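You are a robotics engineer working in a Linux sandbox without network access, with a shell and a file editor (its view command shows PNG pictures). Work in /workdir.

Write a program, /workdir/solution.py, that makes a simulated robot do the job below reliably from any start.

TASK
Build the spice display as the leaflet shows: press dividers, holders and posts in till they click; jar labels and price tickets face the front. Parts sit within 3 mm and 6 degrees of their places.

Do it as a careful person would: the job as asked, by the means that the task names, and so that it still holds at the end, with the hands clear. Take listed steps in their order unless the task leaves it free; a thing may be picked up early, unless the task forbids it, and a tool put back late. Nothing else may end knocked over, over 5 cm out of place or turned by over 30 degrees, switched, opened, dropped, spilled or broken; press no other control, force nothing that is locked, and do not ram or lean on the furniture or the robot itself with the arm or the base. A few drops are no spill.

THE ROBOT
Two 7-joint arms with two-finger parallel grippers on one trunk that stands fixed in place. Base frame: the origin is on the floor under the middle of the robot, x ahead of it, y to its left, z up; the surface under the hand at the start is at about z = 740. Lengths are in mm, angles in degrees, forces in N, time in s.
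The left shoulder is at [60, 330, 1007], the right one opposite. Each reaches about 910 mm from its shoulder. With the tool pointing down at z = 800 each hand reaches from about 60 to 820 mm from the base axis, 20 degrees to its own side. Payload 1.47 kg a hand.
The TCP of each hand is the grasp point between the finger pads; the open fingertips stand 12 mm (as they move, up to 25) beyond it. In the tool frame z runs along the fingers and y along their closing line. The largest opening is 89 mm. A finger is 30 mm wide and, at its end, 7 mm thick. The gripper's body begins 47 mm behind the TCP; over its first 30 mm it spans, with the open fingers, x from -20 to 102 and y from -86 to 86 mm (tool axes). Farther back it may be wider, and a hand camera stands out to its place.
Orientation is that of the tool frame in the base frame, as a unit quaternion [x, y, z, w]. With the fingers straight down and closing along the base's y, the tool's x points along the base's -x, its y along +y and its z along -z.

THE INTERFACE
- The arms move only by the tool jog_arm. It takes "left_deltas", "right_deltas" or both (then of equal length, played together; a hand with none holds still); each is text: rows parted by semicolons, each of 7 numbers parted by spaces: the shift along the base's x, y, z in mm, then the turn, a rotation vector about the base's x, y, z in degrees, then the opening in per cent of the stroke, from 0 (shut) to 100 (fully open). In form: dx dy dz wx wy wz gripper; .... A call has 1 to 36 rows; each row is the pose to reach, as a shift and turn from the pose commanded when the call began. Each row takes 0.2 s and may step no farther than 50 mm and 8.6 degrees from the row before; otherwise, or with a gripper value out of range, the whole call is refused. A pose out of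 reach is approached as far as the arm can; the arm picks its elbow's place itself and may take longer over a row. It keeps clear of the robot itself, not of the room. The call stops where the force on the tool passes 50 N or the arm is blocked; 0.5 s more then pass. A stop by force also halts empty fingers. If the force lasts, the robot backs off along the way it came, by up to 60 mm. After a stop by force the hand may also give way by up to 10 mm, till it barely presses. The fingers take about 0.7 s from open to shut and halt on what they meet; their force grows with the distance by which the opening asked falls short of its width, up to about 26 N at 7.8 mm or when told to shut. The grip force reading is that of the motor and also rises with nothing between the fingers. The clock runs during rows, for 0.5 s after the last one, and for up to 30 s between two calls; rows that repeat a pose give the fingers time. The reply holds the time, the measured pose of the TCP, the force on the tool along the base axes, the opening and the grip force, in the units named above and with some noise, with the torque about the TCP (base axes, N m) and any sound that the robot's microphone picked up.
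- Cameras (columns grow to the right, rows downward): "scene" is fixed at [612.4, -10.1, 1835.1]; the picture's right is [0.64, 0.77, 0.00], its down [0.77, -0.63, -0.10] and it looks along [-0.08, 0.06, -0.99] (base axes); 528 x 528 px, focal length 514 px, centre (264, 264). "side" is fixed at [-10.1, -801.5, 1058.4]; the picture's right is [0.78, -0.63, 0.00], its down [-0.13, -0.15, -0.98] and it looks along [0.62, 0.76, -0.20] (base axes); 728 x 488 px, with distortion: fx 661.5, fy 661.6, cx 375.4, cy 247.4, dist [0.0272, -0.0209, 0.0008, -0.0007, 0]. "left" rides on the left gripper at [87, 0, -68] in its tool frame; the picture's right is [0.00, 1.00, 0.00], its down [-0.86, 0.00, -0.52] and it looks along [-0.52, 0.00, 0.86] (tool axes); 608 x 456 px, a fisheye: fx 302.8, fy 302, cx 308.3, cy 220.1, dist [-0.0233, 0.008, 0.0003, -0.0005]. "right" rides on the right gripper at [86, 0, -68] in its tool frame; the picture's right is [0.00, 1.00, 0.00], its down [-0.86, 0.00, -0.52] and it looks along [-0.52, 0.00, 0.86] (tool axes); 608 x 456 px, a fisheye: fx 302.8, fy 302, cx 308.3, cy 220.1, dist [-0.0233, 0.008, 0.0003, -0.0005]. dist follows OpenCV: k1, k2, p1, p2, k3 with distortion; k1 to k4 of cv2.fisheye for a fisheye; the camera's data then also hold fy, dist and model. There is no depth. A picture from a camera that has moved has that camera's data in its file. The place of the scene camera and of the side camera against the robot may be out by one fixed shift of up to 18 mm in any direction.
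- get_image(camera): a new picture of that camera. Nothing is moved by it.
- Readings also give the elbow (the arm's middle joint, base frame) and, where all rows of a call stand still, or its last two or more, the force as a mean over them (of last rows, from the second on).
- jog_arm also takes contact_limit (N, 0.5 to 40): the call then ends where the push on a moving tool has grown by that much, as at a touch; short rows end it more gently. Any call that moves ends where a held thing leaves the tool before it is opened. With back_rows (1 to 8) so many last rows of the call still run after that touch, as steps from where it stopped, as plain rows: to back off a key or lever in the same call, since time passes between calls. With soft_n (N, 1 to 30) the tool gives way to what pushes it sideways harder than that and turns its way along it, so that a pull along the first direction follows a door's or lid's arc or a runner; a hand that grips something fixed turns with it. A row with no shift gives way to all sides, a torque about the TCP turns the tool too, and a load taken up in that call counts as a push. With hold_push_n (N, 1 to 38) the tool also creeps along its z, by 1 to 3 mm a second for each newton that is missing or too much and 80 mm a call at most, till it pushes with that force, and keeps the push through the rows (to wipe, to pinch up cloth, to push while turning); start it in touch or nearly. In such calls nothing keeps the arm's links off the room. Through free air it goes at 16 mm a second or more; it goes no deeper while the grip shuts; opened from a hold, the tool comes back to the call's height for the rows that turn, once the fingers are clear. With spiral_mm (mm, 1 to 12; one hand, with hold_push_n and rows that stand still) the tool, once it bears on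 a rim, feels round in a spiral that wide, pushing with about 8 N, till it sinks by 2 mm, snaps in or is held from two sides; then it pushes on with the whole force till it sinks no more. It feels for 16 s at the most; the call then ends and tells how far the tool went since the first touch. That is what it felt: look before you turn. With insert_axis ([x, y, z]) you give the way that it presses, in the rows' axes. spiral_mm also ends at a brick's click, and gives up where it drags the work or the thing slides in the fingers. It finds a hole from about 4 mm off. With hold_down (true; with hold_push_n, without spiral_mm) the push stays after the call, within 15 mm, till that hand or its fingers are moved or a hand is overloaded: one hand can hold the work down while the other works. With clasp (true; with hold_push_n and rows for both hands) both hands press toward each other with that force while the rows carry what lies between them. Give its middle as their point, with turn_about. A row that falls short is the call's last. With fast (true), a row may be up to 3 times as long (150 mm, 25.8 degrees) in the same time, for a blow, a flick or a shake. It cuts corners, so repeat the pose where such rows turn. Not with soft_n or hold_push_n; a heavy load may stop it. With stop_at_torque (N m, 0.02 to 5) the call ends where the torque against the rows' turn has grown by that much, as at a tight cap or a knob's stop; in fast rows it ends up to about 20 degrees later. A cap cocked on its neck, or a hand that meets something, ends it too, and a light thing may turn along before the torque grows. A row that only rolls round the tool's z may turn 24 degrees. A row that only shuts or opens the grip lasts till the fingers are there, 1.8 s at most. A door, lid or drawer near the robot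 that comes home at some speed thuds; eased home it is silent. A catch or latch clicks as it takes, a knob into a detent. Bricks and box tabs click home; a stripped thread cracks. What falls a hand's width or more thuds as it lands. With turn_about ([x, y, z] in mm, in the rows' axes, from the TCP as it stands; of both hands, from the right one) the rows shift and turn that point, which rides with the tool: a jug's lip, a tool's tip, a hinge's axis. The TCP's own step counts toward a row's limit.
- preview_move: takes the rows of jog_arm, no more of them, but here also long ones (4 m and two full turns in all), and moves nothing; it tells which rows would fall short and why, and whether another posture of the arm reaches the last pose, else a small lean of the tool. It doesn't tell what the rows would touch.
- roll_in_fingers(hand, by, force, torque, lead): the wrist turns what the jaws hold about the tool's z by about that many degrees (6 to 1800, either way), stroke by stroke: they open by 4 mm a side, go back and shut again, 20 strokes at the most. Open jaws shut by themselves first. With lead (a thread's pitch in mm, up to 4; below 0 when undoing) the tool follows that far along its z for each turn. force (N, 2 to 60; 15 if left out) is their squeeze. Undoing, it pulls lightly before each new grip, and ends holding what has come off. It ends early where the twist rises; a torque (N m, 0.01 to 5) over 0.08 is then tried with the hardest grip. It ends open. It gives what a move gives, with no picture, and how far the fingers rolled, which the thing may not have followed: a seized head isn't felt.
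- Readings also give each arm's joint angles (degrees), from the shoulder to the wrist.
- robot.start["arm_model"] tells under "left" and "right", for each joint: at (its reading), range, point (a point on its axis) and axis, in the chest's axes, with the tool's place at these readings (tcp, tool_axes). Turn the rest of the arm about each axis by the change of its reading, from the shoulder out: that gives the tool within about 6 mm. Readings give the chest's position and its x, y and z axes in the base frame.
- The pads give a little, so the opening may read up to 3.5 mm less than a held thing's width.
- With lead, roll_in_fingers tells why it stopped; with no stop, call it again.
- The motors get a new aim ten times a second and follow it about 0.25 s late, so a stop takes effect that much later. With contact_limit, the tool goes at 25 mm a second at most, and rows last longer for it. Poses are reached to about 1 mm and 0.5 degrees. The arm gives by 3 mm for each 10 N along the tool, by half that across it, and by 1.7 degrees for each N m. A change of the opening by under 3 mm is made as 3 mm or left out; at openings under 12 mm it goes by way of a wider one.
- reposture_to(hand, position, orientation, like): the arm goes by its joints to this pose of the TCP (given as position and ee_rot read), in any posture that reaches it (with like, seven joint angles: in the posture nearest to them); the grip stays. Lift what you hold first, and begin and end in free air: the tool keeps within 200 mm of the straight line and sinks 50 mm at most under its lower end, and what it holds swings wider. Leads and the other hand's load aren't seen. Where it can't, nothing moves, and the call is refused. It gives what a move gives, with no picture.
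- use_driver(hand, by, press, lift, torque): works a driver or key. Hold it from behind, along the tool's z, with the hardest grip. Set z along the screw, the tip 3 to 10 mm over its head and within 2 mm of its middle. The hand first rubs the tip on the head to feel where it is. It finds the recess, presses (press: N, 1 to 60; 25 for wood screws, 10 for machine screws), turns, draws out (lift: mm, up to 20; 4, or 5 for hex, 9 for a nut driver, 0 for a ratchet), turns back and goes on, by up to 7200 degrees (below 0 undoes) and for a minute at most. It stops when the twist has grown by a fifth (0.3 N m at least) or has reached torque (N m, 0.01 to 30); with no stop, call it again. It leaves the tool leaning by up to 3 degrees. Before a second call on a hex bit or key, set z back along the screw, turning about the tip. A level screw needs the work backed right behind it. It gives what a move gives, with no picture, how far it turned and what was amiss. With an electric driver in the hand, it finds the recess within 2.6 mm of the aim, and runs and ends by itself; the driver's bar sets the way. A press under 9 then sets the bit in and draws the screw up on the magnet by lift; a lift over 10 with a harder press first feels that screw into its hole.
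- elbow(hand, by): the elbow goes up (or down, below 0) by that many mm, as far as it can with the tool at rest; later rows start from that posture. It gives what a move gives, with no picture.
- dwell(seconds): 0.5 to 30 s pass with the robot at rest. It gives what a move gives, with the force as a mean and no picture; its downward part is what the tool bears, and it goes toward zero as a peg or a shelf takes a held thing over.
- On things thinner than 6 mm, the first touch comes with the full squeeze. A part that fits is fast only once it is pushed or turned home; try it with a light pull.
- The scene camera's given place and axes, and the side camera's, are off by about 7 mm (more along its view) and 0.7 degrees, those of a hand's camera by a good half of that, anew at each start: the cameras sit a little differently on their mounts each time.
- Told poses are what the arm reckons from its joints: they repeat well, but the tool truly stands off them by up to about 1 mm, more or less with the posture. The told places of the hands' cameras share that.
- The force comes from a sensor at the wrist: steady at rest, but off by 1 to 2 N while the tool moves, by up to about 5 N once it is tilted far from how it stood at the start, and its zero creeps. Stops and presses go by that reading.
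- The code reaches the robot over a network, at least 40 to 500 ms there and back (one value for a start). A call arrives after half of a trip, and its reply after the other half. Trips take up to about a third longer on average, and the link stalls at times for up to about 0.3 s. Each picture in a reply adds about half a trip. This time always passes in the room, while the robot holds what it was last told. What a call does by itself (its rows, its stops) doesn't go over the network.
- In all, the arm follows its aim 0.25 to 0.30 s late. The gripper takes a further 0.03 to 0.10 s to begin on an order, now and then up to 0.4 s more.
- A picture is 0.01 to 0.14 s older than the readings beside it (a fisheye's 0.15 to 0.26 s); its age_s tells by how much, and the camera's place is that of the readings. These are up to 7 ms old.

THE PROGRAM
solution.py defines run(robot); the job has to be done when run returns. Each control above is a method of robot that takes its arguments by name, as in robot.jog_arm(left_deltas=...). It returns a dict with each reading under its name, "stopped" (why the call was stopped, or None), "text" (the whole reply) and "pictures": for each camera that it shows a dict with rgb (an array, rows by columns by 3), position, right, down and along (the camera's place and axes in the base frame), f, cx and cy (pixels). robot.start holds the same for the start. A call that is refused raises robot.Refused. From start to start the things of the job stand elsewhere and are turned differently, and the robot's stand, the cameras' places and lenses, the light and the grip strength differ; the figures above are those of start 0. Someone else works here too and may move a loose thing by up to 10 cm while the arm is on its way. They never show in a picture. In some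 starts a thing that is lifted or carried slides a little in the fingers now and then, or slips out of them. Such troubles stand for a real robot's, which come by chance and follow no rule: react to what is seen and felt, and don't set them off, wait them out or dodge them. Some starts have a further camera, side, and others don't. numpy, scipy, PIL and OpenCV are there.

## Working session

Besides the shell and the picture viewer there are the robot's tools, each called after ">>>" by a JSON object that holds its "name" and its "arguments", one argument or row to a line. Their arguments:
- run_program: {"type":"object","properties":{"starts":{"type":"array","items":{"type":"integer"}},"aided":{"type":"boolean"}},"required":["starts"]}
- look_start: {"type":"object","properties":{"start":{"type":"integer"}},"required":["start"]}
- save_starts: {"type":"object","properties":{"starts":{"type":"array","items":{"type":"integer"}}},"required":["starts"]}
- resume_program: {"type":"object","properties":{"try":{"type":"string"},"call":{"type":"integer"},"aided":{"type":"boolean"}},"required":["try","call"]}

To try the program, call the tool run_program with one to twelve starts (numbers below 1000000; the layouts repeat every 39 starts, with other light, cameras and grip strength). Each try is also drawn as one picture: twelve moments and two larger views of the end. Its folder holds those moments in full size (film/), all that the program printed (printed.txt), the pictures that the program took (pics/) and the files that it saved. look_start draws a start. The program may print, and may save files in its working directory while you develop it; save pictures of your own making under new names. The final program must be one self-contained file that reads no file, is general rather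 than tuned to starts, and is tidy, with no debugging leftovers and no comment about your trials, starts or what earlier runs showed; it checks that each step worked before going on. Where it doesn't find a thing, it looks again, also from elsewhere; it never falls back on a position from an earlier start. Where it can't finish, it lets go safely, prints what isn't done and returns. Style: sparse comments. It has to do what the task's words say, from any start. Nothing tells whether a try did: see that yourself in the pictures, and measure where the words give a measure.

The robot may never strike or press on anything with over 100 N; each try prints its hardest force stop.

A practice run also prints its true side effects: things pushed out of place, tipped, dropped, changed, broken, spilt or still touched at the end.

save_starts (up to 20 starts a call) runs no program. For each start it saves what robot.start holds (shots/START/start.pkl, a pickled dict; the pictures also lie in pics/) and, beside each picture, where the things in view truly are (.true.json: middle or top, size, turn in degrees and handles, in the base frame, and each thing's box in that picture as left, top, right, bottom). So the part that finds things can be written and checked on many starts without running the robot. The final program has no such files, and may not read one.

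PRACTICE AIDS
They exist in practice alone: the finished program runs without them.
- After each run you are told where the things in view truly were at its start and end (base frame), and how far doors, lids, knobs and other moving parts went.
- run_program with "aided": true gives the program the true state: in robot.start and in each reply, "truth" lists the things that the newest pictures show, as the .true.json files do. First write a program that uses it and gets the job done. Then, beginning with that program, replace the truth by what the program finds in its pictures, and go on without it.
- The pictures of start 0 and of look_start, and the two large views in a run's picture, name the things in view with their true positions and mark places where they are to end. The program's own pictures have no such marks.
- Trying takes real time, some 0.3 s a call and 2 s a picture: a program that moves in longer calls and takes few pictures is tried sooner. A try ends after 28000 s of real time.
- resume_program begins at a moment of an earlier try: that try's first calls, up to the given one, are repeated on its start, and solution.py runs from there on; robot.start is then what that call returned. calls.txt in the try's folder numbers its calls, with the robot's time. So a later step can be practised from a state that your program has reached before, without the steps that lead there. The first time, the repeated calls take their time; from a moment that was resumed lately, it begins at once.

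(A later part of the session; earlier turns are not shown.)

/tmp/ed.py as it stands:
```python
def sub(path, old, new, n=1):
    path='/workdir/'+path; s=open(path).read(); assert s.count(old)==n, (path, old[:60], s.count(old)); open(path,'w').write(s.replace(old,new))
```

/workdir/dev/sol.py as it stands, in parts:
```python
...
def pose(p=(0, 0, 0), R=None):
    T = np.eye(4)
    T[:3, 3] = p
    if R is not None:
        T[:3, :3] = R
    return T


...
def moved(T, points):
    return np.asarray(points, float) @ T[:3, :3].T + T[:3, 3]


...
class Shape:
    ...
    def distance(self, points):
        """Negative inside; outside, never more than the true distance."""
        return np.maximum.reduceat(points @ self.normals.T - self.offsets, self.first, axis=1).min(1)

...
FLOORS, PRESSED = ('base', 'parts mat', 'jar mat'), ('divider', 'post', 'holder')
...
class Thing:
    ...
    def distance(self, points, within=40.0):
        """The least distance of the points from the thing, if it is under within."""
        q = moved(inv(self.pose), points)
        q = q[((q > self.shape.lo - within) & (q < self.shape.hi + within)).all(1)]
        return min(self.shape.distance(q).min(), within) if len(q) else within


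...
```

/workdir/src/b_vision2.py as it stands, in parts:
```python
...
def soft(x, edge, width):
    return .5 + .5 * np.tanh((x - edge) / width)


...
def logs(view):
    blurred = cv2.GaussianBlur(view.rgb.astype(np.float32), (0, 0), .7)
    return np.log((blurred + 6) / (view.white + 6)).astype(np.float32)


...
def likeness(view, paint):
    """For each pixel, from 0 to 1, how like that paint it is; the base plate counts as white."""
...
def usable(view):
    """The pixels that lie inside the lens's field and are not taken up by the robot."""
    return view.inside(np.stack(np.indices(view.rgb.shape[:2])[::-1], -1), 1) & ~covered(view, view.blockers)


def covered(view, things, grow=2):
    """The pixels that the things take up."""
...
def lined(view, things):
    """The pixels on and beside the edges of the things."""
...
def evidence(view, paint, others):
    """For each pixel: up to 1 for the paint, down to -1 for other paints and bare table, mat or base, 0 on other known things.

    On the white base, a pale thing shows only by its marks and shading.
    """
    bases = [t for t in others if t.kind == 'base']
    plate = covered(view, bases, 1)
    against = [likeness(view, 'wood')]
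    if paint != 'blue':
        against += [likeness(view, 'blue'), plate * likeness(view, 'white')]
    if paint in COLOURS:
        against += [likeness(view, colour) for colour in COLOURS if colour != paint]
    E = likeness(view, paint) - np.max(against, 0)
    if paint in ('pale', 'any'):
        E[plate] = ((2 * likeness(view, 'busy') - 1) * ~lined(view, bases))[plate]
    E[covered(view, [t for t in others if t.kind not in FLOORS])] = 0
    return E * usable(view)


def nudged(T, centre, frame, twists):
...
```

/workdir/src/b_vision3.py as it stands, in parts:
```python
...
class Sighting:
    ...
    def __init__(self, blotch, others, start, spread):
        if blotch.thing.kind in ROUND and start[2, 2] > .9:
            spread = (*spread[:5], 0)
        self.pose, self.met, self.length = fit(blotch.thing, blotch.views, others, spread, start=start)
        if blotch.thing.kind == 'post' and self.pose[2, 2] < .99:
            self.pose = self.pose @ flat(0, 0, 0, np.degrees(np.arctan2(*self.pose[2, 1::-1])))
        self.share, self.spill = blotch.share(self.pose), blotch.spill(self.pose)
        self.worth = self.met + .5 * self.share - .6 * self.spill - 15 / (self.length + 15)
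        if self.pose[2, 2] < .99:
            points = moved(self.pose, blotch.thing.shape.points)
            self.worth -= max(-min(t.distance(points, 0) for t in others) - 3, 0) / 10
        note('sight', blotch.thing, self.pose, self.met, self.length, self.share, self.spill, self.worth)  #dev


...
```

View /workdir/view/s.png

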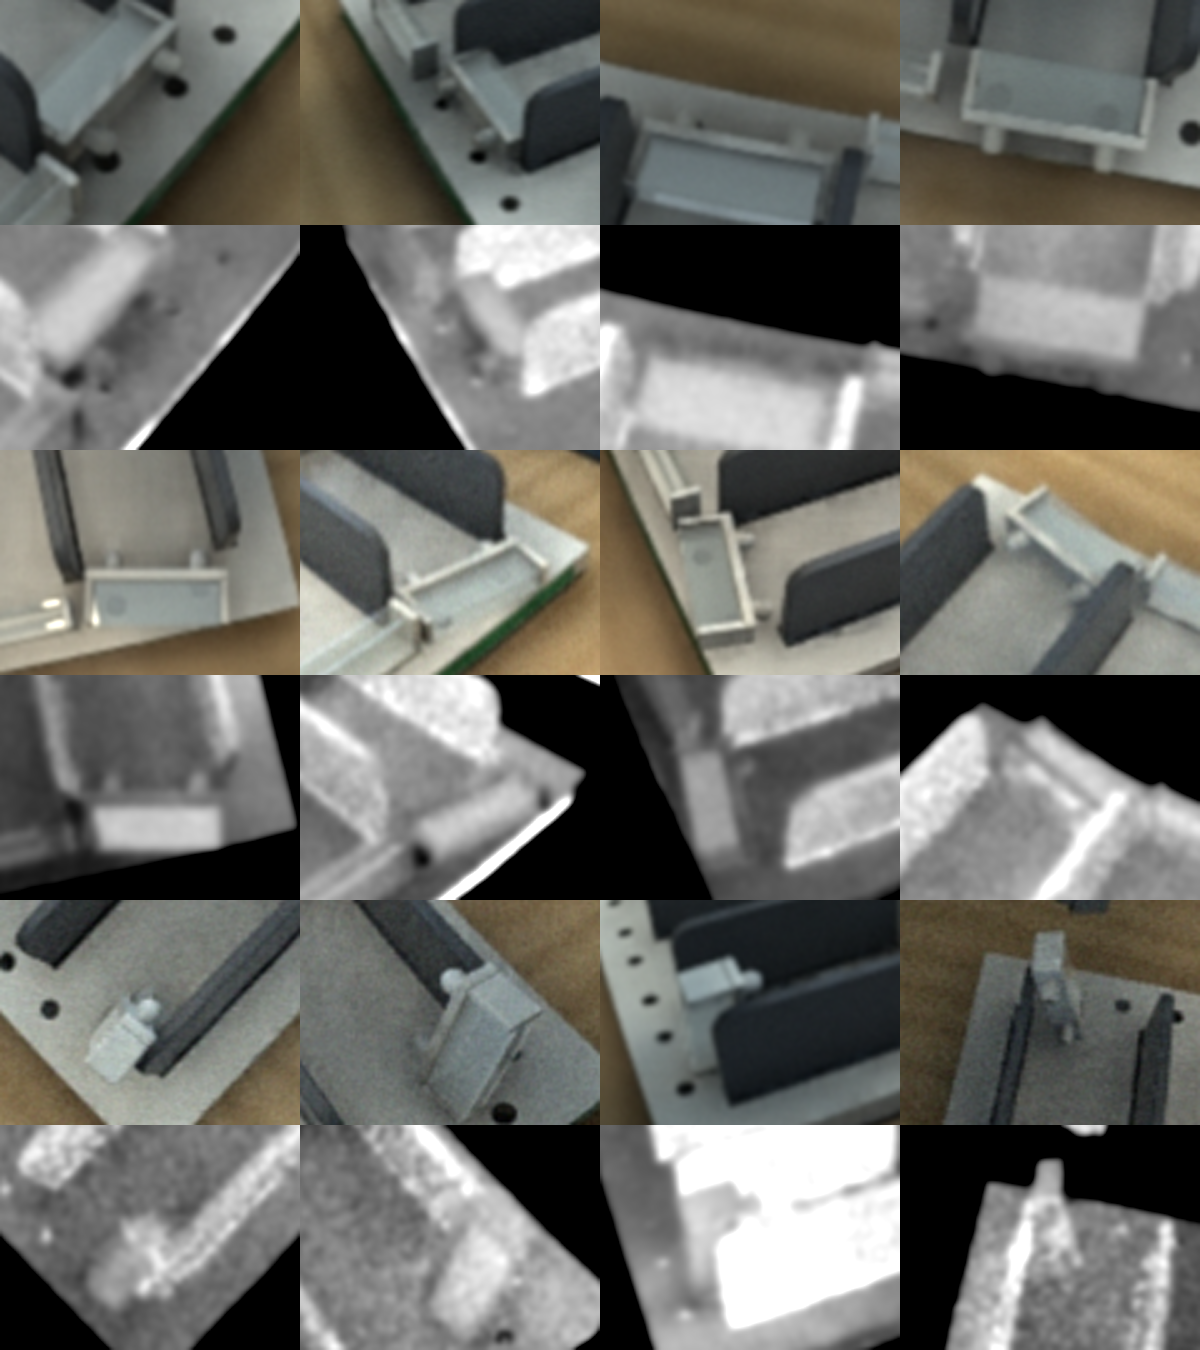

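```bash
cd /workdir; cp -r src /tmp/src_ctx10; python3 - <<'E'
import sys; sys.path.insert(0,'/tmp')
from ed import sub
sub('src/b_vision2.py','''        E[plate] = ((2 * likeness(view, 'busy') - 1) * ~lined(view, bases))[plate]
    E[covered(view, [t for t in others if t.kind not in FLOORS])] = 0
    return E * usable(view)''','''        E[plate] = ((2 * likeness(view, 'busy') - 1) * ~lined(view, bases))[plate]
        if paint == 'pale' and (plate & free).any():
            tint = cv2.GaussianBlur(logs(view) @ np.float32((-1, .5, .5)), (0, 0), 1.2)
            E[plate] = np.maximum(E, 2 * soft(tint - np.median(tint[plate & free]), .04, .015) - 1)[plate]
    return E * free''')
sub('src/b_vision2.py','''    plate = covered(view, bases, 1)
''','''    plate, free = covered(view, bases, 1), usable(view) & ~covered(view, [t for t in others if t.kind not in FLOORS])
''')
sub('src/b_vision2.py',"On the white base, a pale thing shows only by its marks and shading.","On the white base, a pale thing shows only by its marks, its shading and the tint of a clear pane.")
sub('src/b_vision3.py','''        if self.pose[2, 2] < .99:
            points = moved(self.pose, blotch.thing.shape.points)
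            self.worth -= max(-min(t.distance(points, 0) for t in others) - 3, 0) / 10
''','''        points, solids = blotch.thing.shape.points, others
        if self.pose[2, 2] > .99:
            points, solids = points[points[:, 2] >= 0], [t for t in others if t.kind == 'base']
        self.worth -= max(-min((t.distance(moved(self.pose, points), 0) for t in solids), default=0) - 3, 0) / 10
''')
E
python3 dev/build.py; cd dev; (python3 s3.py "020_start1" holder > /tmp/a1.txt &) ; python3 s3.py "020_start13" holder; sleep 20; cat /tmp/a1.txt
```

```text
2349 lines
020/13 holder 58 was 0.92 cpu27 (550.2 59.7 765.3 y0.0 t0.0) w0.94(m0.60 s0.71 L1974) err 1.3/-5 
020/13 holder 68 was 0.86 cpu28 (556.9 0.7 763.6 y166.9 t90.0) w1.08(m0.63 s0.90 L2190)
020/13 holder 72 was 0.92 cpu25 (556.8 0.6 763.7 y-12.3 t90.0) w1.11(m0.66 s0.91 L2351)
020/13 holder 77 was 0.8 cpu28 (558.4 0.3 763.6 y-14.4 t90.0) w1.09(m0.66 s0.89 L2172)
020/13 holder 81 was 0.82 cpu25 (558.7 0.4 763.6 y-13.9 t90.0) w1.12(m0.67 s0.91 L2232)
020/13 holder 86 was 0.88 cpu26 (558.7 0.3 763.6 y-13.7 t90.0) w1.08(m0.64 s0.89 L2217)
020/13 holder 91 was 0.95 cpu26 (558.6 0.1 763.6 y-14.6 t90.0) w1.08(m0.63 s0.91 L2044)
020/13 holder 96 was 0.95 cpu26 (559.5 -0.6 763.7 y-14.4 t90.0) w1.11(m0.66 s0.91 L2204)
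020/13 holder 101 was 0.88 cpu24 (560.5 -0.4 763.6 y-13.8 t90.0) w1.14(m0.70 s0.89 L2035)
020/1 holder 52 was 1.17 cpu28 (488.4 99.6 745.4 y-162.3 t90.0) w1.13(m0.68 s0.91 L2202) err 0.9/0 
020/1 holder 64 was 0.82 cpu27 (554.9 60.8 766.4 y-178.7 t89.2) w1.07(m0.63 s0.90 L1826)
020/1 holder 68 was 0.81 cpu17 (555.0 61.1 767.0 y-178.7 t91.7) w1.07(m0.64 s0.88 L1745)
020/1 holder 71 was 0.71 cpu29 (539.3 60.3 763.3 y-178.7 t90.0) w1.06(m0.62 s0.89 L2093)
020/1 holder 75 was 0.7 cpu27 (539.5 60.2 763.8 y-178.3 t83.7) w1.15(m0.70 s0.90 L2592)
020/1 holder 79 was 0.68 cpu25 (538.9 59.0 763.3 y-178.3 t90.0) w1.07(m0.64 s0.88 L1973)
020/1 holder 83 was 0.56 cpu25 (538.9 60.5 763.2 y-178.9 t90.0) w1.03(m0.63 s0.82 L2175)
020/1 holder 87 was 0.86 cpu18 (539.9 59.4 763.9 y-174.7 t80.9) w1.13(m0.75 s0.79 L841)
020/1 holder 92 was 0.79 cpu25 (539.3 59.0 763.3 y-178.9 t90.0) w1.06(m0.62 s0.89 L1902)
020/1 holder 103 was 1.17 cpu22 (416.1 -52.6 745.4 y2.5 t90.0) w1.14(m0.71 s0.94 L1669) err 0.6/-0 
```

```bash
cd /workdir/dev; cat state.py; cat k4.py; cat t_fall.py; (python3 s3.py "016_*" holder > /tmp/a1.txt 2>&1 &) ; grep -n "^found holder" -B1 ../runs/020_start9/log.txt | head -4
```

```text
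# rebuild a Job (on the kinematic Fake) in the state of a recorded view
from off import *
def job_at(run,i,start=0):
    v=load(run,[i])[0]; fk=Fake(start); job=Job(fk)
    job.things=[]; job.parts=[]
    for k,c,T,p in v.things:
        if k=='zone': job.things.append(Thing('zone',None,shape=ZONE)); continue
        t=Thing(k,T,c); t.placed=p; job.things.append(t)
        if k=='base': job.base=t
        elif 'mat' in k: job.mats[k]=t
        elif k!='leaflet': job.parts.append(t)
    job.table=v.table; job.lanes=list(COLOURS)
    for a,(T,q,gap,h) in zip(job.arms,v.arms):
        fk.put(fk.arms[a.side],T,q); fk.r[a.side+'_finger_gap']=gap; a.read(fk.r); a.aim=a.pose; a.opening=gap/.888
        if h is not None:
            a.held=job.things[h]; a.grip=inv(T)@a.held.pose; a.width=gap; fk.width[a.side]=gap
    return job,v
import t_fall
from t_fall import *
def probe(job,part,goals,make_way=True):
    obs=job.known(part); T=part.pose
    picks=[Stance(a,g,T,False) for g in grasps(part.kind) for a in job.arms if T[2,:3]@g.tcp[:3,2]<-.48 and abs(T[2,:3]@g.tcp[:3,1])<.5]
    ok=sorted([s for s in picks if s.judge(obs)<np.inf],key=lambda s:s.cost)
    print(ps(T),len(picks),len(ok),[(s.arm.side[0],pt(s.tcp),moved(s.grasp.tcp,(0,0,24)).round().tolist()) for s in ok[:4]])
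    from collections import Counter
    why=Counter()
    for s in picks:
        if s.tilt>31: continue
        near=obs; r='reach' if norm(s.tcp[:3,3]-247*s.tcp[:3,2]-s.arm.shoulder)>725 else 'imposs' if not s.grasp.possible else None
        if not r:
            bad=[t.kind for t in obs if s.spare(s.tcp,s.grasp.width+1,[t])<0]
            q=s.arm.posture(s.tcp); q2=s.arm.posture(shifted(s.tcp,90*s.way))
            r=','.join(bad) or ('posture' if q is None or q2 is None else 'links' if s.arm.link_room(q,obs)<AMPLE else 'ok' if s.extra<np.inf else 'gap')
        why[r]+=1
    print(' ',dict(why))
    for arm in []:
        G=[goals[0]@flat(0,0,0,y) for y in TURNS.get(part.kind,(0,))]
        tk=cheapest([(s.cost,(s,)) for g in grasps(part.kind) for goal in G if goal[2,:3]@g.tcp[:3,2]<-.62 for s in [Stance(arm,g,goal,True)]],obs,24)
        print(' takes',arm.side,len(tk),sorted({(*moved(s.grasp.tcp,(0,0,24)).round().astype(int).tolist()[2:],int(s.grasp.width),round(s.tilt)) for c,(s,) in tk}))
    print(' shifts',[s.round().tolist() for s in itertools.islice(job.shifts(part,goals),3)])
    raise RuntimeError
Job.fetch=probe
for a in sys.argv[1:]:
    k,n=a.split(':'); case(k,int(n),None)
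# t_fall.py kind first last [where]: install a part that lies at a random place (kinematic robot, perfect sight)
from t_job import *
def case(kind,n,where,verbose=False):
    rng=np.random.default_rng(n); s=int(rng.integers(39))
    def fall(job,obs):
        steps=job.steps(); k=rng.choice([i for i,st in enumerate(steps) if st.kind==kind])
        for st in steps[:k+1]:
            st.part=next(p for p in job.parts if (p.kind,p.colour)==(st.kind,st.colour) and not p.placed)
            if st is not steps[k]: st.part.pose,st.part.placed=job.base.pose@st.place,True
        st=steps[k]; p=st.part; others=job.known(p); near=where or rng.choice(['goal','goal','origin'])
        c0=(job.base.pose@st.place if near=='goal' else p.pose)[:3,3]
        for i in range(3000):
            up={'divider':Y,'post':X}.get(kind,X)*rng.choice([1,-1]); R=turn(Z,rng.uniform(0,360))@turn(np.cross(up,Z),90)
            if kind=='jar': R=R@turn(Z,rng.uniform(0,360))
            c=c0+rng.normal(0,30+i/20,3); c[2]=floor_under(c,others,job.table)
            p.pose=pose(np.r_[(c-R@p.shape.centre)[:2],c[2]-(p.shape.corners@R[2]).min()],R)
            if min(apart(Thing(kind,shifted(p.pose,.6*Z)),t) for t in others)>0 and c[0]>job.base.pose[0,3]-190: break
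        rel=moved(inv(job.base.pose),p.centre); yaw=np.degrees(np.arctan2(*p.pose[1::-1,2])); t=job.robot.t; c0=time.process_time()
        if verbose: sol.DEV['echo']=True
        try: job.install(st); r='ok'
        except Trouble as e: r='FAILED'
        except RuntimeError as e: r='LOST'
        o=[x for x in obs if x[0] in 'DAT']
        if o or r!='ok' or verbose: print(n,'s%d'%s,job.base.pose[:2,3].astype(int),st.name,rel.round(),'yaw%.0f'%yaw,r,'T%.0f cpu%.0f'%(job.robot.t-t,time.process_time()-c0),*o[:6],flush=True)
    sol.STEP_LIMIT=260; dry(s,False,fall)
if __name__=='__main__':
    t0=time.time()
    for n in range(int(sys.argv[2]),int(sys.argv[3])): case(sys.argv[1],n,None,'v' in sys.argv)
    print(sys.argv[1],'done %.0fs'%(time.time()-t0))
1225-best holder (574.4 87.7 785.0 y-106.1 t89.4) 0.83 [55, 56, 57, 58]
1226:found holder (574.4 87.7 785.0 y-106.1 t89.4) 0.83
--
1336-best holder (574.7 87.5 784.9 y-106.5 t90.9) 0.96 [59, 60, 61, 62]
```

```bash
cd /workdir/dev; cat x_pinch.py; ls ../runs | grep "^01[78]"; grep -h "^PINCH\|^pinch\|^trial" ../runs/018_*/log.txt | head -50
```

```text
import re as _re
_START = int(_re.search(r'start(\d+)', os.getcwd()).group(1)) if 'start' in os.getcwd() else 0
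_R = np.random.default_rng(_START + 5)


def _build(self, steps):
    tickets = [t for t in self.parts if t.kind == 'ticket']
    surfaces = ['mat', 'table']
    for step in steps[:3]:
        self.install(step)
    DEV['until'] = 1e9
    for part, surface in zip(tickets, surfaces):
        try:
            if surface == 'mat':
                spot = moved(self.mats['jar mat'].pose, (-128, 0, 0))
                m = self.mats['parts mat']
                spot = moved(m.pose, (-30, 41, 0))
                options = [moved(mm.pose, (x, y, 0)) for mm in [m] for x in range(-80, 81, 15) for y in range(-70, 71, 14)]
            elif surface == 'base':
                options = [moved(self.base.pose, (-20, 0, 0))]
            else:
                options = [np.r_[moved(self.base.pose, (x, y, 0))[:2], self.table] for x in (-135, -150) for y in (0, 40, -40)]
            others = [t for t in self.known(part) if t.kind not in FLOORS]
            spot = max(options, key=lambda p: min(t.distance(np.array([p + 5 * Z]), 100) for t in others))
            goal = flat(*spot, 0)
            stance = self.fetch(part, [flat(*(spot + 25 * Z), y) for y in (0, 90, -90, 180)])
            arm = stance.arm
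            arm.travel(stance.where @ inv(arm.grip))
            lean = pose(spot + 8 * Z, stance.where[:3, :3] @ turn(Y, 12))
            arm.line(lean @ inv(arm.grip))
            arm.held = None
            arm.set_gap(40, 3)
            arm.line(shifted(arm.aim, 60 * Z))
            part.origin = None
            part.lose(); part.hints = []
            self.hunt(part)
            for trial in range(22 if surface == 'mat' else 12):
                if part.pose is None: self.hunt(part)
                if abs(part.pose[2, 0]) < .98:
                    log('NOTFLAT', ps(part.pose)); break
                axis, width = Y, 44
                more, depth, close, tilt = _R.choice([6, 26]), _R.choice([0, 4]), _R.choice(['shut', 'steps']), _R.choice([0, 20])
                mode = _R.choice(['pinch', 'push', 'drag'], p=[1, 0, 0])
                if mode != 'pinch': tilt = 0
                c = part.centre
                floor = floor_under(c, self.known(part), self.table)
                where = {self.table: 'table', self.base.pose[2, 3]: 'base'}.get(floor, 'mat')
                y = unit(part.pose[:3, :3] @ axis * (1, 1, 0))
                def tool(y, c):
                    R = turn(y, tilt) @ np.c_[np.cross(y, -Z), y, -Z]
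                    return pose(np.r_[c[:2], floor] - fingertip(width + more) * R[:, 2] + (R[:, 0] * 16 * np.sign(R[2, 0]) * (tilt > 0)), R)
                Ts = [(a, T) for a in self.nearest_arms(c) for T in (tool(y, c), tool(-y, c)) if a.posture(T) is not None
                      and self.room(moved(shifted(T, 4 * Z), gripper(width + more).points), self.known(part), 3) > 1]
                if not Ts:
                    log('NOWAY'); continue
                arm, T = min(Ts, key=lambda o: (o[0] is not arm) * 300 + norm(rotvec(o[1] @ inv(o[0].pose))))
                arm.set_gap(width + more)
                arm.travel(shifted(T, 35 * Z))
                if not self.confirm(part, arm.look(), True): continue
                T = shifted(T, (part.centre - c) * (1, 1, 0)); c = part.centre
                if norm((T - arm.aim)[:2, 3]) > 8: continue
                shift = 0 * Z
                if mode != 'pinch':
                    arm.set_gap(0)
                    home = self.base.centre if where == 'base' else spot
                    s = y * (1 if y @ (home - c) > 0 else -1)
                    T = shifted(T, (fingertip(0) - fingertip(width + more)) * Z - s * (width / 2 + 12) * (mode == 'push'))
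                arm.line(shifted(T, 8 * Z))
                arm.feel(-16 * Z, 2.5, 1)
                z0 = arm.pose[2, 3] - T[2, 3]
                if mode == 'pinch':
                    if depth: arm.jog([shifted(arm.aim, -depth * Z)] * 2)
                    f0 = arm.force[2]
                    gaps = []
                    if close == 'shut':
                        arm.set_gap(0, 3)
                    else:
                        rows = np.arange(width + more - 3.1, width - 6, -3.1)
                        text = ';'.join(f'0 0 0 0 0 0 {100 * g / STROKE:.2f}' for g in [*rows, rows[-1]])
                        arm.opening = 100 * rows[-1] / STROKE
                        self.call('jog_arm', **{f'{arm.side}_deltas': text})
                    g1, f1 = arm.gap, arm.force[2]
                    arm.aim = arm.pose
                    arm.jog([shifted(arm.aim, h * Z) for h in (4, 8, 12, 16, 16)], contact_limit=30)
                    arm.opening = 0.
                    arm.jog([arm.aim] * 2, contact_limit=30)
                    g2 = arm.gap
                    log('PINCH', arm.side, where, width, more, depth, close, tilt, 'z0 %.1f f0 %.1f g1 %.1f f1 %.1f g2 %.1f' % (z0, f0, g1, f1, g2), ps(part.pose))
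                    if g2 > 1:
                        if g2 < 10: arm.line(pose(arm.aim[:3, 3] + 12 * Z, turn(arm.aim[:3, 0], 20) @ arm.aim[:3, :3]))
                else:
                    force = int(_R.choice([3, 8, 16]))
                    arm.jog([shifted(arm.aim, s * 25 * f) for f in np.clip(np.linspace(-.5, 1, 16), 0, 1)], hold_push_n=force)
                arm.set_gap(70, 2) if mode == 'pinch' else None
                arm.line(shifted(arm.aim, 45 * Z))
                if mode != 'pinch': arm.set_gap(70)
                if not self.confirm(part, arm.look()): self.hunt(part)
                log('AFTER', mode, where, force if mode != 'pinch' else '', 'moved %.1f' % norm(part.centre - c), ps(part.pose))
        except Trouble as trouble:
            log('TROUBLE', trouble)
            for a in self.arms: a.held = None; a.set_gap(80, 2)
            self.recover(trouble)


Job.build = _build
017_start0
017_start1
017_start2
017_start4
017_start5
017_start6
018_start15
018_start29
018_start38
018_start5
PINCH left table 44 26 0 shut 0 z0 1.0 f0 0.5 g1 43.9 f1 9.4 g2 43.9 (468.3 104.2 736.8 y-90.4 t83.9)
PINCH left table 44 6 4 shut 0 z0 1.4 f0 7.5 g1 43.9 f1 8.7 g2 43.9 (468.6 105.2 737.4 y-90.5 t84.0)
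PINCH left table 44 6 0 steps 20 z0 1.0 f0 0.8 g1 43.9 f1 3.0 g2 43.9 (468.8 106.2 737.7 y-90.8 t83.9)
PINCH left table 44 26 0 steps 20 z0 0.7 f0 1.2 g1 49.2 f1 0.7 g2 0.0 (468.6 105.7 738.1 y-90.8 t84.0)
PINCH left table 44 26 0 steps 0 z0 1.2 f0 0.8 g1 51.5 f1 1.6 g2 43.9 (468.4 106.6 738.3 y-90.7 t83.9)
PINCH left table 44 26 4 steps 20 z0 0.7 f0 7.4 g1 58.9 f1 2.9 g2 0.0 (470.2 106.4 738.4 y-91.1 t83.8)
PINCH left table 44 26 0 steps 0 z0 0.9 f0 0.9 g1 43.9 f1 11.0 g2 43.9 (471.3 106.3 738.4 y-92.8 t83.8)
PINCH left table 44 6 4 steps 20 z0 1.2 f0 7.4 g1 43.9 f1 10.7 g2 43.9 (471.2 107.4 738.7 y-92.6 t84.0)
PINCH left table 44 6 4 shut 20 z0 0.9 f0 8.0 g1 43.9 f1 10.7 g2 43.9 (471.0 107.3 738.7 y-92.1 t84.0)
PINCH left table 44 26 0 steps 20 z0 0.4 f0 0.5 g1 43.9 f1 10.6 g2 43.9 (472.8 116.5 738.6 y-96.5 t84.6)
PINCH left table 44 6 0 shut 0 z0 1.6 f0 0.4 g1 43.9 f1 2.5 g2 43.9 (473.7 123.2 740.7 y-96.8 t90.3)
PINCH left table 44 6 4 steps 20 z0 0.9 f0 7.3 g1 43.9 f1 10.2 g2 43.9 (473.6 122.8 740.8 y-96.7 t90.5)
PINCH left mat 44 6 0 shut 20 z0 -0.2 f0 0.6 g1 43.9 f1 2.5 g2 43.9 (467.7 -259.9 755.9 y-3.2 t95.5)
PINCH right mat 44 6 4 shut 0 z0 0.0 f0 9.0 g1 43.9 f1 10.6 g2 43.9 (467.5 -259.7 755.9 y-3.2 t95.3)
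PINCH left mat 44 6 4 shut 20 z0 -0.3 f0 5.6 g1 43.9 f1 7.6 g2 43.9 (466.6 -259.8 755.8 y-1.8 t95.1)
PINCH left table 44 6 4 shut 0 z0 0.5 f0 9.8 g1 43.9 f1 10.7 g2 43.9 (418.4 11.8 737.2 y-89.1 t82.5)
PINCH left table 44 6 4 steps 20 z0 0.1 f0 7.9 g1 43.9 f1 11.4 g2 43.9 (418.6 13.2 737.8 y-89.0 t82.8)
PINCH left table 44 26 0 steps 20 z0 -0.7 f0 0.7 g1 43.9 f1 11.4 g2 43.9 (418.7 16.6 738.1 y-88.6 t82.8)
PINCH left table 44 26 0 shut 20 z0 -0.5 f0 0.6 g1 43.9 f1 10.3 g2 43.9 (418.2 19.8 738.4 y-88.4 t82.9)
PINCH left table 44 6 0 shut 20 z0 0.1 f0 0.0 g1 43.9 f1 2.6 g2 43.9 (418.4 25.0 739.7 y-89.5 t84.2)
PINCH left table 44 26 4 steps 20 z0 -0.4 f0 6.7 g1 43.9 f1 19.0 g2 43.9 (414.4 28.7 738.4 y-86.8 t82.5)
PINCH left table 44 6 4 steps 0 z0 0.2 f0 7.5 g1 43.9 f1 10.4 g2 43.9 (414.5 28.6 738.8 y-86.5 t82.6)
PINCH left table 44 26 0 shut 0 z0 -0.0 f0 0.8 g1 43.9 f1 9.8 g2 43.9 (414.7 30.1 739.4 y-86.4 t83.2)
PINCH left table 44 26 4 steps 0 z0 -0.1 f0 7.1 g1 50.4 f1 3.2 g2 0.0 (414.8 32.4 739.7 y-86.1 t83.5)
PINCH left table 44 6 4 shut 0 z0 0.1 f0 8.8 g1 43.9 f1 10.1 g2 43.9 (417.0 31.7 739.8 y-87.3 t83.5)
PINCH left table 44 26 4 shut 0 z0 -0.1 f0 4.2 g1 43.9 f1 17.2 g2 43.9 (414.9 35.4 740.7 y-84.6 t86.0)
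PINCH left table 44 6 4 steps 0 z0 0.1 f0 7.7 g1 43.9 f1 9.7 g2 43.9 (415.3 43.4 736.2 y-83.8 t90.0)
PINCH left mat 44 26 4 shut 0 z0 0.2 f0 6.3 g1 44.0 f1 13.8 g2 44.0 (463.2 -126.4 753.1 y-92.7 t89.8)
PINCH left mat 44 6 4 shut 20 z0 0.2 f0 5.8 g1 44.0 f1 8.3 g2 44.0 (463.3 -125.8 753.3 y-93.0 t89.7)
PINCH left mat 44 26 4 shut 0 z0 0.1 f0 6.1 g1 44.0 f1 13.0 g2 44.0 (463.4 -125.5 753.3 y-93.0 t89.6)
PINCH left mat 44 26 0 shut 20 z0 -0.4 f0 0.2 g1 44.0 f1 7.4 g2 44.0 (463.2 -123.6 753.2 y-92.5 t89.6)
PINCH left mat 44 6 0 steps 0 z0 0.5 f0 0.4 g1 44.0 f1 2.2 g2 44.0 (463.6 -119.5 753.1 y-92.8 t89.5)
PINCH left mat 44 6 0 shut 0 z0 0.4 f0 0.4 g1 44.0 f1 2.2 g2 44.0 (463.6 -119.4 753.0 y-93.2 t89.6)
PINCH left mat 44 6 4 shut 20 z0 -0.1 f0 6.7 g1 44.0 f1 8.2 g2 44.0 (463.4 -117.6 753.1 y-92.9 t89.5)
PINCH left mat 44 26 4 steps 20 z0 -0.2 f0 6.5 g1 44.0 f1 13.4 g2 44.0 (463.5 -116.7 753.2 y-92.5 t89.3)
PINCH left mat 44 26 4 shut 0 z0 0.1 f0 6.7 g1 44.0 f1 13.7 g2 44.0 (464.1 -112.4 753.1 y-92.9 t89.9)
PINCH left mat 44 26 4 shut 0 z0 0.3 f0 6.3 g1 44.0 f1 14.3 g2 44.0 (464.4 -112.0 753.1 y-93.7 t89.6)
PINCH left mat 44 26 0 steps 20 z0 -0.1 f0 0.3 g1 44.0 f1 8.7 g2 44.0 (462.0 -110.8 753.3 y-93.4 t89.4)
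PINCH left mat 44 26 0 shut 20 z0 -0.2 f0 0.2 g1 44.0 f1 7.5 g2 44.0 (461.8 -110.6 753.3 y-93.7 t89.2)
PINCH left mat 44 26 0 steps 20 z0 -0.2 f0 0.3 g1 44.0 f1 8.6 g2 44.0 (461.3 -106.0 753.1 y-94.3 t89.9)
PINCH left mat 44 26 0 shut 0 z0 0.2 f0 0.6 g1 44.0 f1 6.9 g2 44.0 (461.4 -106.0 753.0 y-94.3 t89.8)
PINCH left mat 44 26 4 steps 0 z0 0.3 f0 6.2 g1 44.0 f1 14.3 g2 44.0 (461.3 -103.8 752.8 y-93.9 t89.7)
PINCH left mat 44 26 0 shut 20 z0 -0.5 f0 0.1 g1 44.0 f1 7.4 g2 44.0 (461.6 -101.4 753.0 y-93.9 t89.6)
PINCH left mat 44 6 0 shut 0 z0 0.6 f0 0.0 g1 44.0 f1 2.2 g2 44.0 (461.7 -101.3 753.1 y-94.1 t89.5)
PINCH left mat 44 6 0 steps 20 z0 -0.2 f0 0.2 g1 44.0 f1 2.3 g2 44.0 (461.6 -99.2 753.3 y-93.8 t89.4)
PINCH left mat 44 26 0 shut 20 z0 -0.3 f0 0.1 g1 44.0 f1 8.2 g2 44.0 (461.7 -99.1 753.3 y-93.8 t89.2)
PINCH left mat 44 26 4 steps 20 z0 0.0 f0 6.2 g1 44.0 f1 13.5 g2 44.0 (461.7 -98.9 753.2 y-93.7 t89.1)
PINCH left mat 44 6 4 shut 0 z0 0.7 f0 6.2 g1 44.0 f1 7.7 g2 44.0 (461.8 -93.6 753.2 y-93.6 t89.6)
PINCH left mat 44 6 0 shut 0 z0 0.4 f0 0.3 g1 43.7 f1 2.4 g2 43.7 (462.0 -93.5 753.0 y-93.7 t89.3)
PINCH left table 44 26 4 steps 20 z0 8.1 f0 4.7 g1 40.3 f1 5.0 g2 0.0 (418.3 152.2 737.3 y-90.0 t82.5)
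```

```bash
cd /workdir; cat src/c_arms.py
```

```text
# ---------------------------------------------------------------- arms

CAMERA = np.array([86.4, 0, -68])
STROKE = 88.8
LINK_RADII, AMPLE, ARMS_APART = (65, 62, 50, 44), 8, 28
LINK_SHAPES = [Shape([rod(r, -.6 * r, length)], 40) for r, length in zip(LINK_RADII, (330, 380, 150, 20))]
COLUMN = Shape([rod(75, -270, 75)], 40)


class Slipped(Trouble):
    """The part that an arm held has left the fingers."""

    def __init__(self, arm):
        super().__init__(f'the {arm.held} slipped out of the fingers')
        self.arm = arm


def eased(length, top):
    """Fractions of a way, one a row, with steps that grow to top and shrink again."""
    n = 1
    while (steps := np.minimum(np.minimum(np.arange(1, n + 1), np.arange(n, 0, -1)) / 3, 1)).sum() * top < length:
        n += 1
    return np.cumsum(steps) / steps.sum()


def same(a, b):
    return norm((a - b)[:3, 3]) < .3 and norm(rotvec(a @ inv(b))) < .2


def glide(a, b, laps=0, step=40.0):
    """Poses along the line from a to b; laps adds whole turns about the vertical."""
    relative = b[:3, :3] @ a[:3, :3].T
    twist = yaw_of(relative)
    swing = rotvec(relative @ turn(Z, -twist))
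    twist += 360 * laps
    shift = b[:3, 3] - a[:3, 3]
    rows = max(norm(shift) / step, np.hypot(twist, norm(swing)) / 7.8)
    return [pose(a[:3, 3] + t * shift, turn(swing, t) @ turn(Z, t * twist) @ a[:3, :3]) for t in eased(rows, 1)]


class Arm:
    def __init__(self, rig, side):
        self.rig, self.side = rig, side
        start = rig.robot.start
        model = start['arm_model'][side]
        chest = pose(start['chest position'], np.array(start['chest axes']).T)
        self.zero, self.limits = np.radians(model['at']), np.radians(model['range'])
        self.pivots, self.axes = moved(chest, model['point']), unit(np.array(model['axis']) @ chest[:3, :3].T)
        self.tool = chest @ pose(model['tcp'], Rotation.from_matrix(np.array(model['tool_axes']).T).as_matrix())
        self.cross = np.array([np.cross(np.eye(3), a) for a in self.axes])
        self.square = self.cross @ self.cross
        self.shoulder = self.pivots[1]
        self.outward = np.sign(self.shoulder[1])
        self.home = pose(self.shoulder + (440, 70 * self.outward, 10), tool_axes(180))
        self.column = Thing('column', pose(self.shoulder), shape=COLUMN)
        self.opening, self.barred = 100.0, []
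        self.aim = self.held = self.grip = self.width = self.mount = None
        self.white, self.sag = np.full(3, 170.0), np.zeros(3)

    def read(self, reply):
        value = lambda name: np.array(reply[f'{self.side}_{name}'], float)
        self.pose = pose(value('position'), Rotation.from_quat(value('ee_rot')).as_matrix())
        self.q, self.gap = np.radians(value('joint angles')), float(value('finger_gap'))
        self.force = value('contact_force')
        if self.aim is None:
            self.aim = self.pose
        if self.held:
            self.held.pose = self.pose @ self.grip

    @property
    def other(self):
        return next(arm for arm in self.rig.arms if arm is not self)

    # Kinematics

    def forward(self, q):
        d = (q - self.zero)[:, None, None]
        steps = np.eye(3) + np.sin(d) * self.cross + (1 - np.cos(d)) * self.square
        R, t, pivots, axes = np.eye(3), np.zeros(3), np.empty((7, 3)), np.empty((7, 3))
        for i in range(7):
            pivots[i], axes[i] = R @ self.pivots[i] + t, R @ self.axes[i]
            R = R @ steps[i]
            t = pivots[i] - R @ self.pivots[i]
        return pose(t, R) @ self.tool, pivots, axes

    def solve(self, goal, q, upright=False):
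        """Joint angles for the pose by least motion from q, as the controller finds them, or None."""
        for _ in range(25 if upright else 8):
            T, pivots, axes = self.forward(q)
            M = goal[:3, :3] @ T[:3, :3].T
            error = np.r_[(goal[:3, 3] - T[:3, 3]) / 300, (M - M.T)[[2, 0, 1], [1, 2, 0]] / 2]
            if norm(error) < 1.5e-3:
                return q
            J = np.r_[np.cross(axes, T[:3, 3] - pivots).T / 300, axes.T]
            J[:, 2] *= .3 if upright else 1
            step = J.T @ np.linalg.solve(J @ J.T + 1e-4 * np.eye(6), error)
            step[2] *= .3 if upright else 1
            q = q + step * min(1, .45 / abs(step).max())
        return None

    def slack(self, q):
        """Degrees to spare from the joints' limits, the stretched elbow and the straight wrist."""
        inside = np.minimum(q - self.limits[:, 0], self.limits[:, 1] - q).min()
        return min(np.degrees(inside), 2 * (np.degrees(q[3]) - 38), np.degrees(q[5]))

    def posture(self, goal):
        """An elbow-up posture that reaches the pose with ease; None if there is none or the arm has lately failed to get there."""
        for T in self.barred:
            if norm((T - goal)[:2, 3]) < 35 and angle(T[:3, 2], goal[:3, 2]) < 8 and angle(T[:3, 0], goal[:3, 0]) < 40:
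                return None
        wrist = goal[:3, 3] - 247 * goal[:3, 2] - self.shoulder
        if norm(wrist) > 725 or norm(wrist[:2]) < 170:
            return None
        q = np.radians([0, 20, 0, 95, 0, 65, 0])
        q[0] = np.arctan2(wrist[1], wrist[0]) * self.axes[0, 2]
        T, _, axes = self.forward(q)
        q[6] = np.radians(yaw_of(T[:3, :3].T @ goal[:3, :3])) * np.sign(axes[6] @ T[:3, 2])
        q = self.solve(goal, q, upright=True)
        if q is not None:
            q[6] = np.radians(wrap(np.degrees(q[6])))
        return q if q is not None and self.slack(q) > 14 else None

    def joints(self, q):
        T, pivots, _ = self.forward(q)
        return np.r_[pivots[[1, 3, 4, 6]], [T[:3, 3] - 160 * T[:3, 2]]]

    def bodies(self, camera=True):
        """The hand and the links as things."""
        joints = self.joints(self.q)
        things = [Thing('hand', self.pose, shape=gripper(round(self.gap), camera))]
        for a, b, shape in zip(joints, joints[1:], LINK_SHAPES):
            R = Rotation.align_vectors([b - a], [Z])[0].as_matrix()
            things.append(Thing('link', pose(a, R), shape=shape))
        return things

    # Clearance

    def link_room(self, q, obstacles):
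        """How far the links keep from the obstacles, up to ample."""
        joints = self.joints(q)
        lines = [np.linspace(a, b, int(norm(b - a) // 40) + 2) for a, b in zip(joints, joints[1:])]
        links = [t for t in obstacles if t.shape in LINK_SHAPES[:3]]
        return min([self.rig.room(line, obstacles, r + AMPLE) - r for line, r in zip(lines, LINK_RADII)]
                   + [t.distance(line, r + ARMS_APART + AMPLE) - r - ARMS_APART for line, r in zip(lines[:3], LINK_RADII) for t in links])

    def room(self, T, obstacles, within):
        """How far the hand and its load keep from the obstacles at that pose."""
        points = gripper(round(self.gap), True).points
        if self.held:
            points = np.r_[points, moved(self.grip, self.held.shape.points)]
        return self.rig.room(moved(T, points), obstacles + [self.column, self.other.column], within)

    def obstacles(self):
        """All that is known to be about, and lost parts where they may have come to stand."""
        guessed = [Thing(t.kind, T) for t in self.rig.things if t.pose is None for T in (t.origin, t.goal) if T is not None]
        return [t for t in self.rig.things if t.pose is not None and t is not self.held] + guessed + self.other.bodies()

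    def route(self, goal, margin=14):
        """The poses of the lowest way up, across and down to the goal that the arm can follow, or None."""
        obstacles, start = self.obstacles(), self.aim
        margins = (min(self.room(start, obstacles, 5), 5) - 1, margin, min(self.room(goal, obstacles, 5), 5) - 1)
        level = lambda T, z: shifted(T, max(z - T[2, 3], 0) * Z)
        lowest = min(start[2, 3], goal[2, 3])
        if not self.held and norm((goal - start)[:2, 3]) > 60:
            lowest = max(lowest, self.rig.table + 135)
        for draw, rise, laps in itertools.product((0, 70, 160), (0, 15, 30, 50, 75, 105, 140, 190, 250), (0, 1, -1)):
            z = lowest + rise
            a, b = level(start, z), level(goal, z)
            if abs(yaw_of(b[:3, :3] @ a[:3, :3].T) + 360 * laps) > 350:
                continue
            across = glide(a, b, laps, 25 if draw else 40)
            for t, T in zip(np.linspace(0, 1, len(across) + 1)[1:], across):
                T[:2, 3] += draw * np.sin(np.pi * t) * unit((self.shoulder - T[:3, 3])[:2])
            legs = [glide(start, a, step=20), across, glide(b, goal, step=20)]
            if self.passable(legs, margins, obstacles):
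                return [T for leg, first in zip(legs, (start, a, b)) if not same(first, leg[-1]) for T in leg + leg[-1:]]
        return None

    def passable(self, legs, margins, obstacles):
        if any(self.room(leg[-1], obstacles, max(margins)) < max(margins) for leg in legs[:-1]):
            return False
        q, postures, least = self.q, [], min(5, self.slack(self.q) - .5)
        for T in itertools.chain(*legs):
            q = self.solve(T, q)
            if q is None or self.slack(q) < least:
                return False
            postures.append(q)
        before = self.pose
        for leg, margin in zip(legs, margins):
            for T in leg:
                if any(self.room(U, obstacles, margin + 1) < margin for U in (T, shifted(T, (before - T)[:3, 3] / 2))):
                    return False
                before = T
        least = self.link_room(self.q, obstacles) - 2
        return all(self.link_room(q, obstacles) >= least for q in postures[::-2])

    # Motion

    def jog(self, poses, **options):
        """Plays the poses; tells whether a touch ended it."""
        rows = [np.r_[T[:3, 3] - self.aim[:3, 3], rotvec(T[:3, :3] @ self.aim[:3, :3].T), self.opening] for T in poses]
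        text = ';'.join(' '.join(f'{v:.3f}' for v in row) for row in rows)
        stopped = self.rig.call('jog_arm', **{f'{self.side}_deltas': text}, **options)['stopped']
        # The arm comes to rest up to a millimetre off its aim, so the aim is only eased toward the reading.
        off, turned = (self.pose - poses[-1])[:3, 3], rotvec(self.pose @ inv(poses[-1]))
        self.aim = self.pose
        if not stopped and norm(off) < 1.8 and norm(turned) < 1.2:
            self.aim = pose(poses[-1][:3, 3] + off / 4, turn(turned, .25) @ poses[-1][:3, :3])
        elif not stopped and 'contact_limit' in options and norm(self.force) > 7:
            self.aim = poses[-1]
            return self.jog([self.pose] * 2) or True
        if self.held and ('left the tool' in (stopped or '') or self.gap < self.width - 5):
            raise Slipped(self)
        if stopped and not options:
            raise Trouble(stopped)
        return bool(stopped)

    def follow(self, poses):
        while poses:
            n = next((i for i, T in enumerate(poses[:36]) if norm(rotvec(T @ inv(self.aim))) > 170), 36)
            part, poses = poses[:n], poses[n:]
            self.jog(part)
            if norm(part[-1][:3, 3] - self.pose[:3, 3]) > 15 or norm(rotvec(part[-1] @ inv(self.pose))) > 5:
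                raise Trouble(f'the {self.side} arm fell short')

    def line(self, goal, step=20.0):
        if not same(self.aim, goal):
            self.follow(glide(self.aim, goal, step=step) + [goal])

    def feel(self, way, force, speed):
        """Moves by that vector, at most speed mm a row, till the push has grown by force."""
        n = int(np.clip(np.ceil(norm(way) / speed), 1, 35))
        return self.jog([shifted(self.aim, way * i / n) for i in [*range(1, n + 1), n]], contact_limit=force)

    def set_gap(self, gap, rows=1):
        self.opening = float(np.clip(100 * gap / STROKE, 0, 100))
        self.jog([self.aim] * rows)

    def straighten(self):
        """Brings the elbow back over the arm's line; the tool may sway, so this needs free air."""
        like = self.posture(self.pose)
        if like is not None and abs(like - self.q).max() > np.radians(20):
            self.rig.call('reposture_to', hand=self.side, position=self.pose[:3, 3].tolist(), like=np.degrees(like).tolist(),
                          orientation=Rotation.from_matrix(self.pose[:3, :3]).as_quat().tolist())
            self.aim = self.pose

    def tidy(self):
        if self.held or abs(self.q[2]) < np.radians(45):
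            return
        like = self.posture(self.pose)
        if like is None or abs(like - self.q).max() > np.radians(80) or self.room(self.pose, self.obstacles(), 60) < 60:
            self.park()
        else:
            self.straighten()

    def travel(self, goal):
        if not self.other.held and norm((goal - self.other.pose)[:2, 3]) < 125:
            self.other.park()
        self.tidy()
        way = self.route(goal)
        for arm in (self.other, self):
            if way is None and not arm.parked() and (arm is self or not arm.held):
                arm.park()
                way = self.route(goal)
        try:
            if (way := way if way is not None else self.route(goal, 8)) is None:
                raise Trouble(f'the {self.side} arm has no free way')
            self.follow(way)
        except Trouble as trouble:
            self.barred += [goal] * (not isinstance(trouble, Slipped))
            raise

    def parked(self):
        return norm(self.pose[:3, 3] - self.home[:3, 3]) < 20

    def go_home(self):
        for goal in (self.home, pose(self.home[:3, 3], self.pose[:3, :3])):
            if (way := self.route(goal)) is not None:
                self.follow(way)
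                self.straighten()
                return True
        return False

    def back_off(self):
        """Moves a little in whichever direction gains most room; tells whether any was free."""
        obstacles = self.obstacles()
        margin = min(self.room(self.aim, obstacles, 5), 5) - 1
        goals = [shifted(self.aim, 70 * unit(d)) for d in itertools.product((0, -1, 1), (self.outward, 0), (1, 0, -1)) if any(d)]
        free = [T for T in goals if self.passable([glide(self.aim, T, step=15)], [margin], obstacles)]
        if free:
            self.line(max(free, key=lambda T: self.room(T, obstacles, 50) - norm((T - self.home)[:3, 3]) / 3))
        return bool(free)

    def park(self):
        for _ in range(4):
            if self.go_home():
                return
            if (self.other.held or self.other.parked() or not self.other.go_home()) and not self.back_off():
                if self.pose[2, 3] > self.home[2, 3] or self.feel(40 * Z, 8, 5):
                    break
        raise Trouble(f'the {self.side} arm has no free way home')

    # Camera

    def look(self):
        view = View(self.rig.picture(self.side))
        view.anchor = pose(self.pose[:3, 3], view.pose[:3, :3])
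        if self.mount is None:
            self.mount = inv(view.anchor) @ view.pose
        view.pose, view.white = view.anchor @ self.mount, self.white
        view.blockers = self.bodies(camera=False) + self.other.bodies()
        note('look', self, view)  #dev
        return view

    def viewpoint(self, target, azimuth, elevation, distance, lean):
        """The tool pose that puts the camera on that side of the target, the fingers leaning toward it."""
        eye = target + distance * (np.cos(np.radians(elevation)) * heading(azimuth) + np.sin(np.radians(elevation)) * Z)
        R = tool_axes(azimuth + 180, lean)
        return pose(eye - R @ CAMERA, R)

    def watch(self, target, azimuths, elevation=55, distance=230, stray=60, fresh=False, part=None, points=None):
        """Looks at the target from as near to one of the azimuths as is free and shows those points of the part."""
        @functools.cache
        def misplaced(*eye):
            d = eye - target
            off = min(abs(wrap(np.degrees(np.arctan2(d[1], d[0])) - a)) for a in azimuths) * (elevation < 85)
            hidden = 1 - unhidden(np.array(eye), moved(part.pose, points), solid).mean() if part else 0
            return off / 15 + 9 * (off > stray + 1) + abs(90 - angle(d, Z) - elevation) / 8 + abs(norm(d) - distance) / 40 + 9 * hidden

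        def misfit(T):
            eye = moved(T, CAMERA)
            return misplaced(*eye.round()) + (angle(target - eye, T[:3, :3] @ (-.42, 0, .91)) / 20) ** 2

        self.tidy()
        obstacles, tries = self.obstacles(), 0
        solid = [t for t in obstacles if t.kind != 'zone' and t is not part]
        obstacles += [Thing(t.kind, shifted(t.pose, h * Z), shape=t.shape) for t in self.other.bodies() for h in (-20, 45)]
        options = [] if fresh else [(misfit(self.pose) - 1.2, self.pose)]
        for centre, da, de, dd, aim in itertools.product(azimuths, range(-stray, stray + 1, 15), (0, -10, 12, 25),
                                                         (0, 45, 100), (10, 25, 40)):
            lean = 90 - (elevation + de) - aim
            if elevation + de <= 90 and -30 <= lean <= 50:
                T = self.viewpoint(target, centre + da, elevation + de, distance + dd, lean)
                options.append((misfit(T) + abs(da) / 60 + abs(lean) / 40 + norm(rotvec(T @ inv(self.pose))) / 150, T))
        for cost, T in sorted(options, key=lambda option: option[0]):
            if cost > 15 or tries == 12:
                break
            q = self.q if T is self.pose else self.posture(T)
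            if q is None or self.room(T, obstacles, 16) < (8 if T is self.pose else 16) or self.link_room(q, obstacles) < AMPLE:
                continue
            if T is self.pose:
                return self.look()
            if (way := self.route(T)) is not None:
                with contextlib.suppress(Trouble):
                    self.follow(way)
                    return self.look()
            tries += 1
            if tries == 3 and not self.parked() and self.go_home():
                return self.watch(target, azimuths, elevation, distance, stray, True, part, points)
        return None


class Rig:
    """The robot and what is known of the things round it."""

    def __init__(self, robot):
        self.robot, self.things, self.table, self.clicks = robot, [], 740.0, 0
        self.arms = [Arm(self, side) for side in ('left', 'right')]
        for arm in self.arms:
            arm.read(robot.start)

    def call(self, control, **arguments):
        try:
            reply = getattr(self.robot, control)(**arguments)
        except self.robot.Refused as refusal:
            raise Trouble(f'{control} was refused: {refusal}')
        for arm in self.arms:
            arm.read(reply)
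        self.clicks += sum('snap' in line or 'click' in line for line in reply['text'].split('\n') if 'heard' in line)
        note('call', self, control, arguments, reply)  #dev
        return reply

    def picture(self, camera):
        return self.robot.get_image(camera=camera)['pictures'][camera]

    def room(self, points, obstacles, within):
        lo, hi = points.min(0), points.max(0)
        least = min(within, lo[2] - self.table)
        for thing in obstacles:
            centre = thing.centre
            if norm(centre - np.clip(centre, lo, hi)) < thing.shape.radius + within:
                least = min(least, thing.distance(points, within))
        return least
```

```bash
cd /workdir/dev; cat /tmp/a1.txt; grep -h "^PINCH.* 44 " ../runs/017_start1/log.txt | cut -c1-100; grep -m3 "torque" ../runs/020_start1/calls.txt | cut -c1-300; head -c 600 ../runs/020_start1/calls.txt
```

```text
016/15 holder 49 was 0.99 cpu20 (546.9 118.1 765.1 y0.5 t0.0) w1.01(m0.66 s0.71 L2040) err 0.7/-5 
016/15 holder 60 was 0.96 cpu20 (548.9 2.3 765.2 y-0.3 t0.0) w0.97(m0.66 s0.64 L2102)
016/19 holder 128 was 1.19 cpu20 (613.6 -239.8 751.3 y-0.1 t0.2) w1.19(m0.75 s0.89 L2041) err 0.8/0 
PINCH table 44 22 4.0 shut 25 z0 1.5 f0 8.3 g1 44.0 f1 15.2 g2 44.0 (468.6 63.6 740.5 y-92.0 t90.0)
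PINCH table 44 6 10.0 shut 25 z0 1.5 f0 18.2 g1 44.0 f1 23.0 g2 44.0 (468.3 67.5 740.8 y-91.6 t89.9)
PINCH mat 44 22 -0.7 shut 0 z0 2.2 f0 0.3 g1 44.0 f1 7.6 g2 44.0 (525.1 320.3 749.2 y0.4 t84.9)
PINCH mat 44 6 10.0 steps 0 z0 2.0 f0 19.9 g1 44.0 f1 22.6 g2 44.0 (525.2 320.7 749.6 y-0.3 t84.8)
1 5.4 s jog_arm
2 7.1 s jog_arm
3 9.0 s reposture_to
4 14.4 s jog_arm
5 16.0 s jog_arm
6 17.6 s reposture_to
7 17.8 s get_image
8 23.8 s jog_arm
9 24.0 s get_image
10 27.3 s jog_arm
11 27.6 s get_image
12 33.4 s jog_arm
13 36.7 s jog_arm
14 37.0 s get_image
15 42.5 s jog_arm
16 43.9 s jog_arm
17 45.7 s reposture_to
18 50.5 s jog_arm
19 50.8 s get_image
20 54.0 s jog_arm
21 54.2 s get_image
22 59.3 s jog_arm
23 59.5 s get_image
24 63.0 s jog_arm
25 63.2 s get_image
26 69.1 s jog_arm
27 74.4 s jog_arm
28 74.7 s get_image
29 77.9 s jog_arm
30 78.1 s get_image
31 82.4 s jog_arm
32 87.4 s jog_arm
3
```

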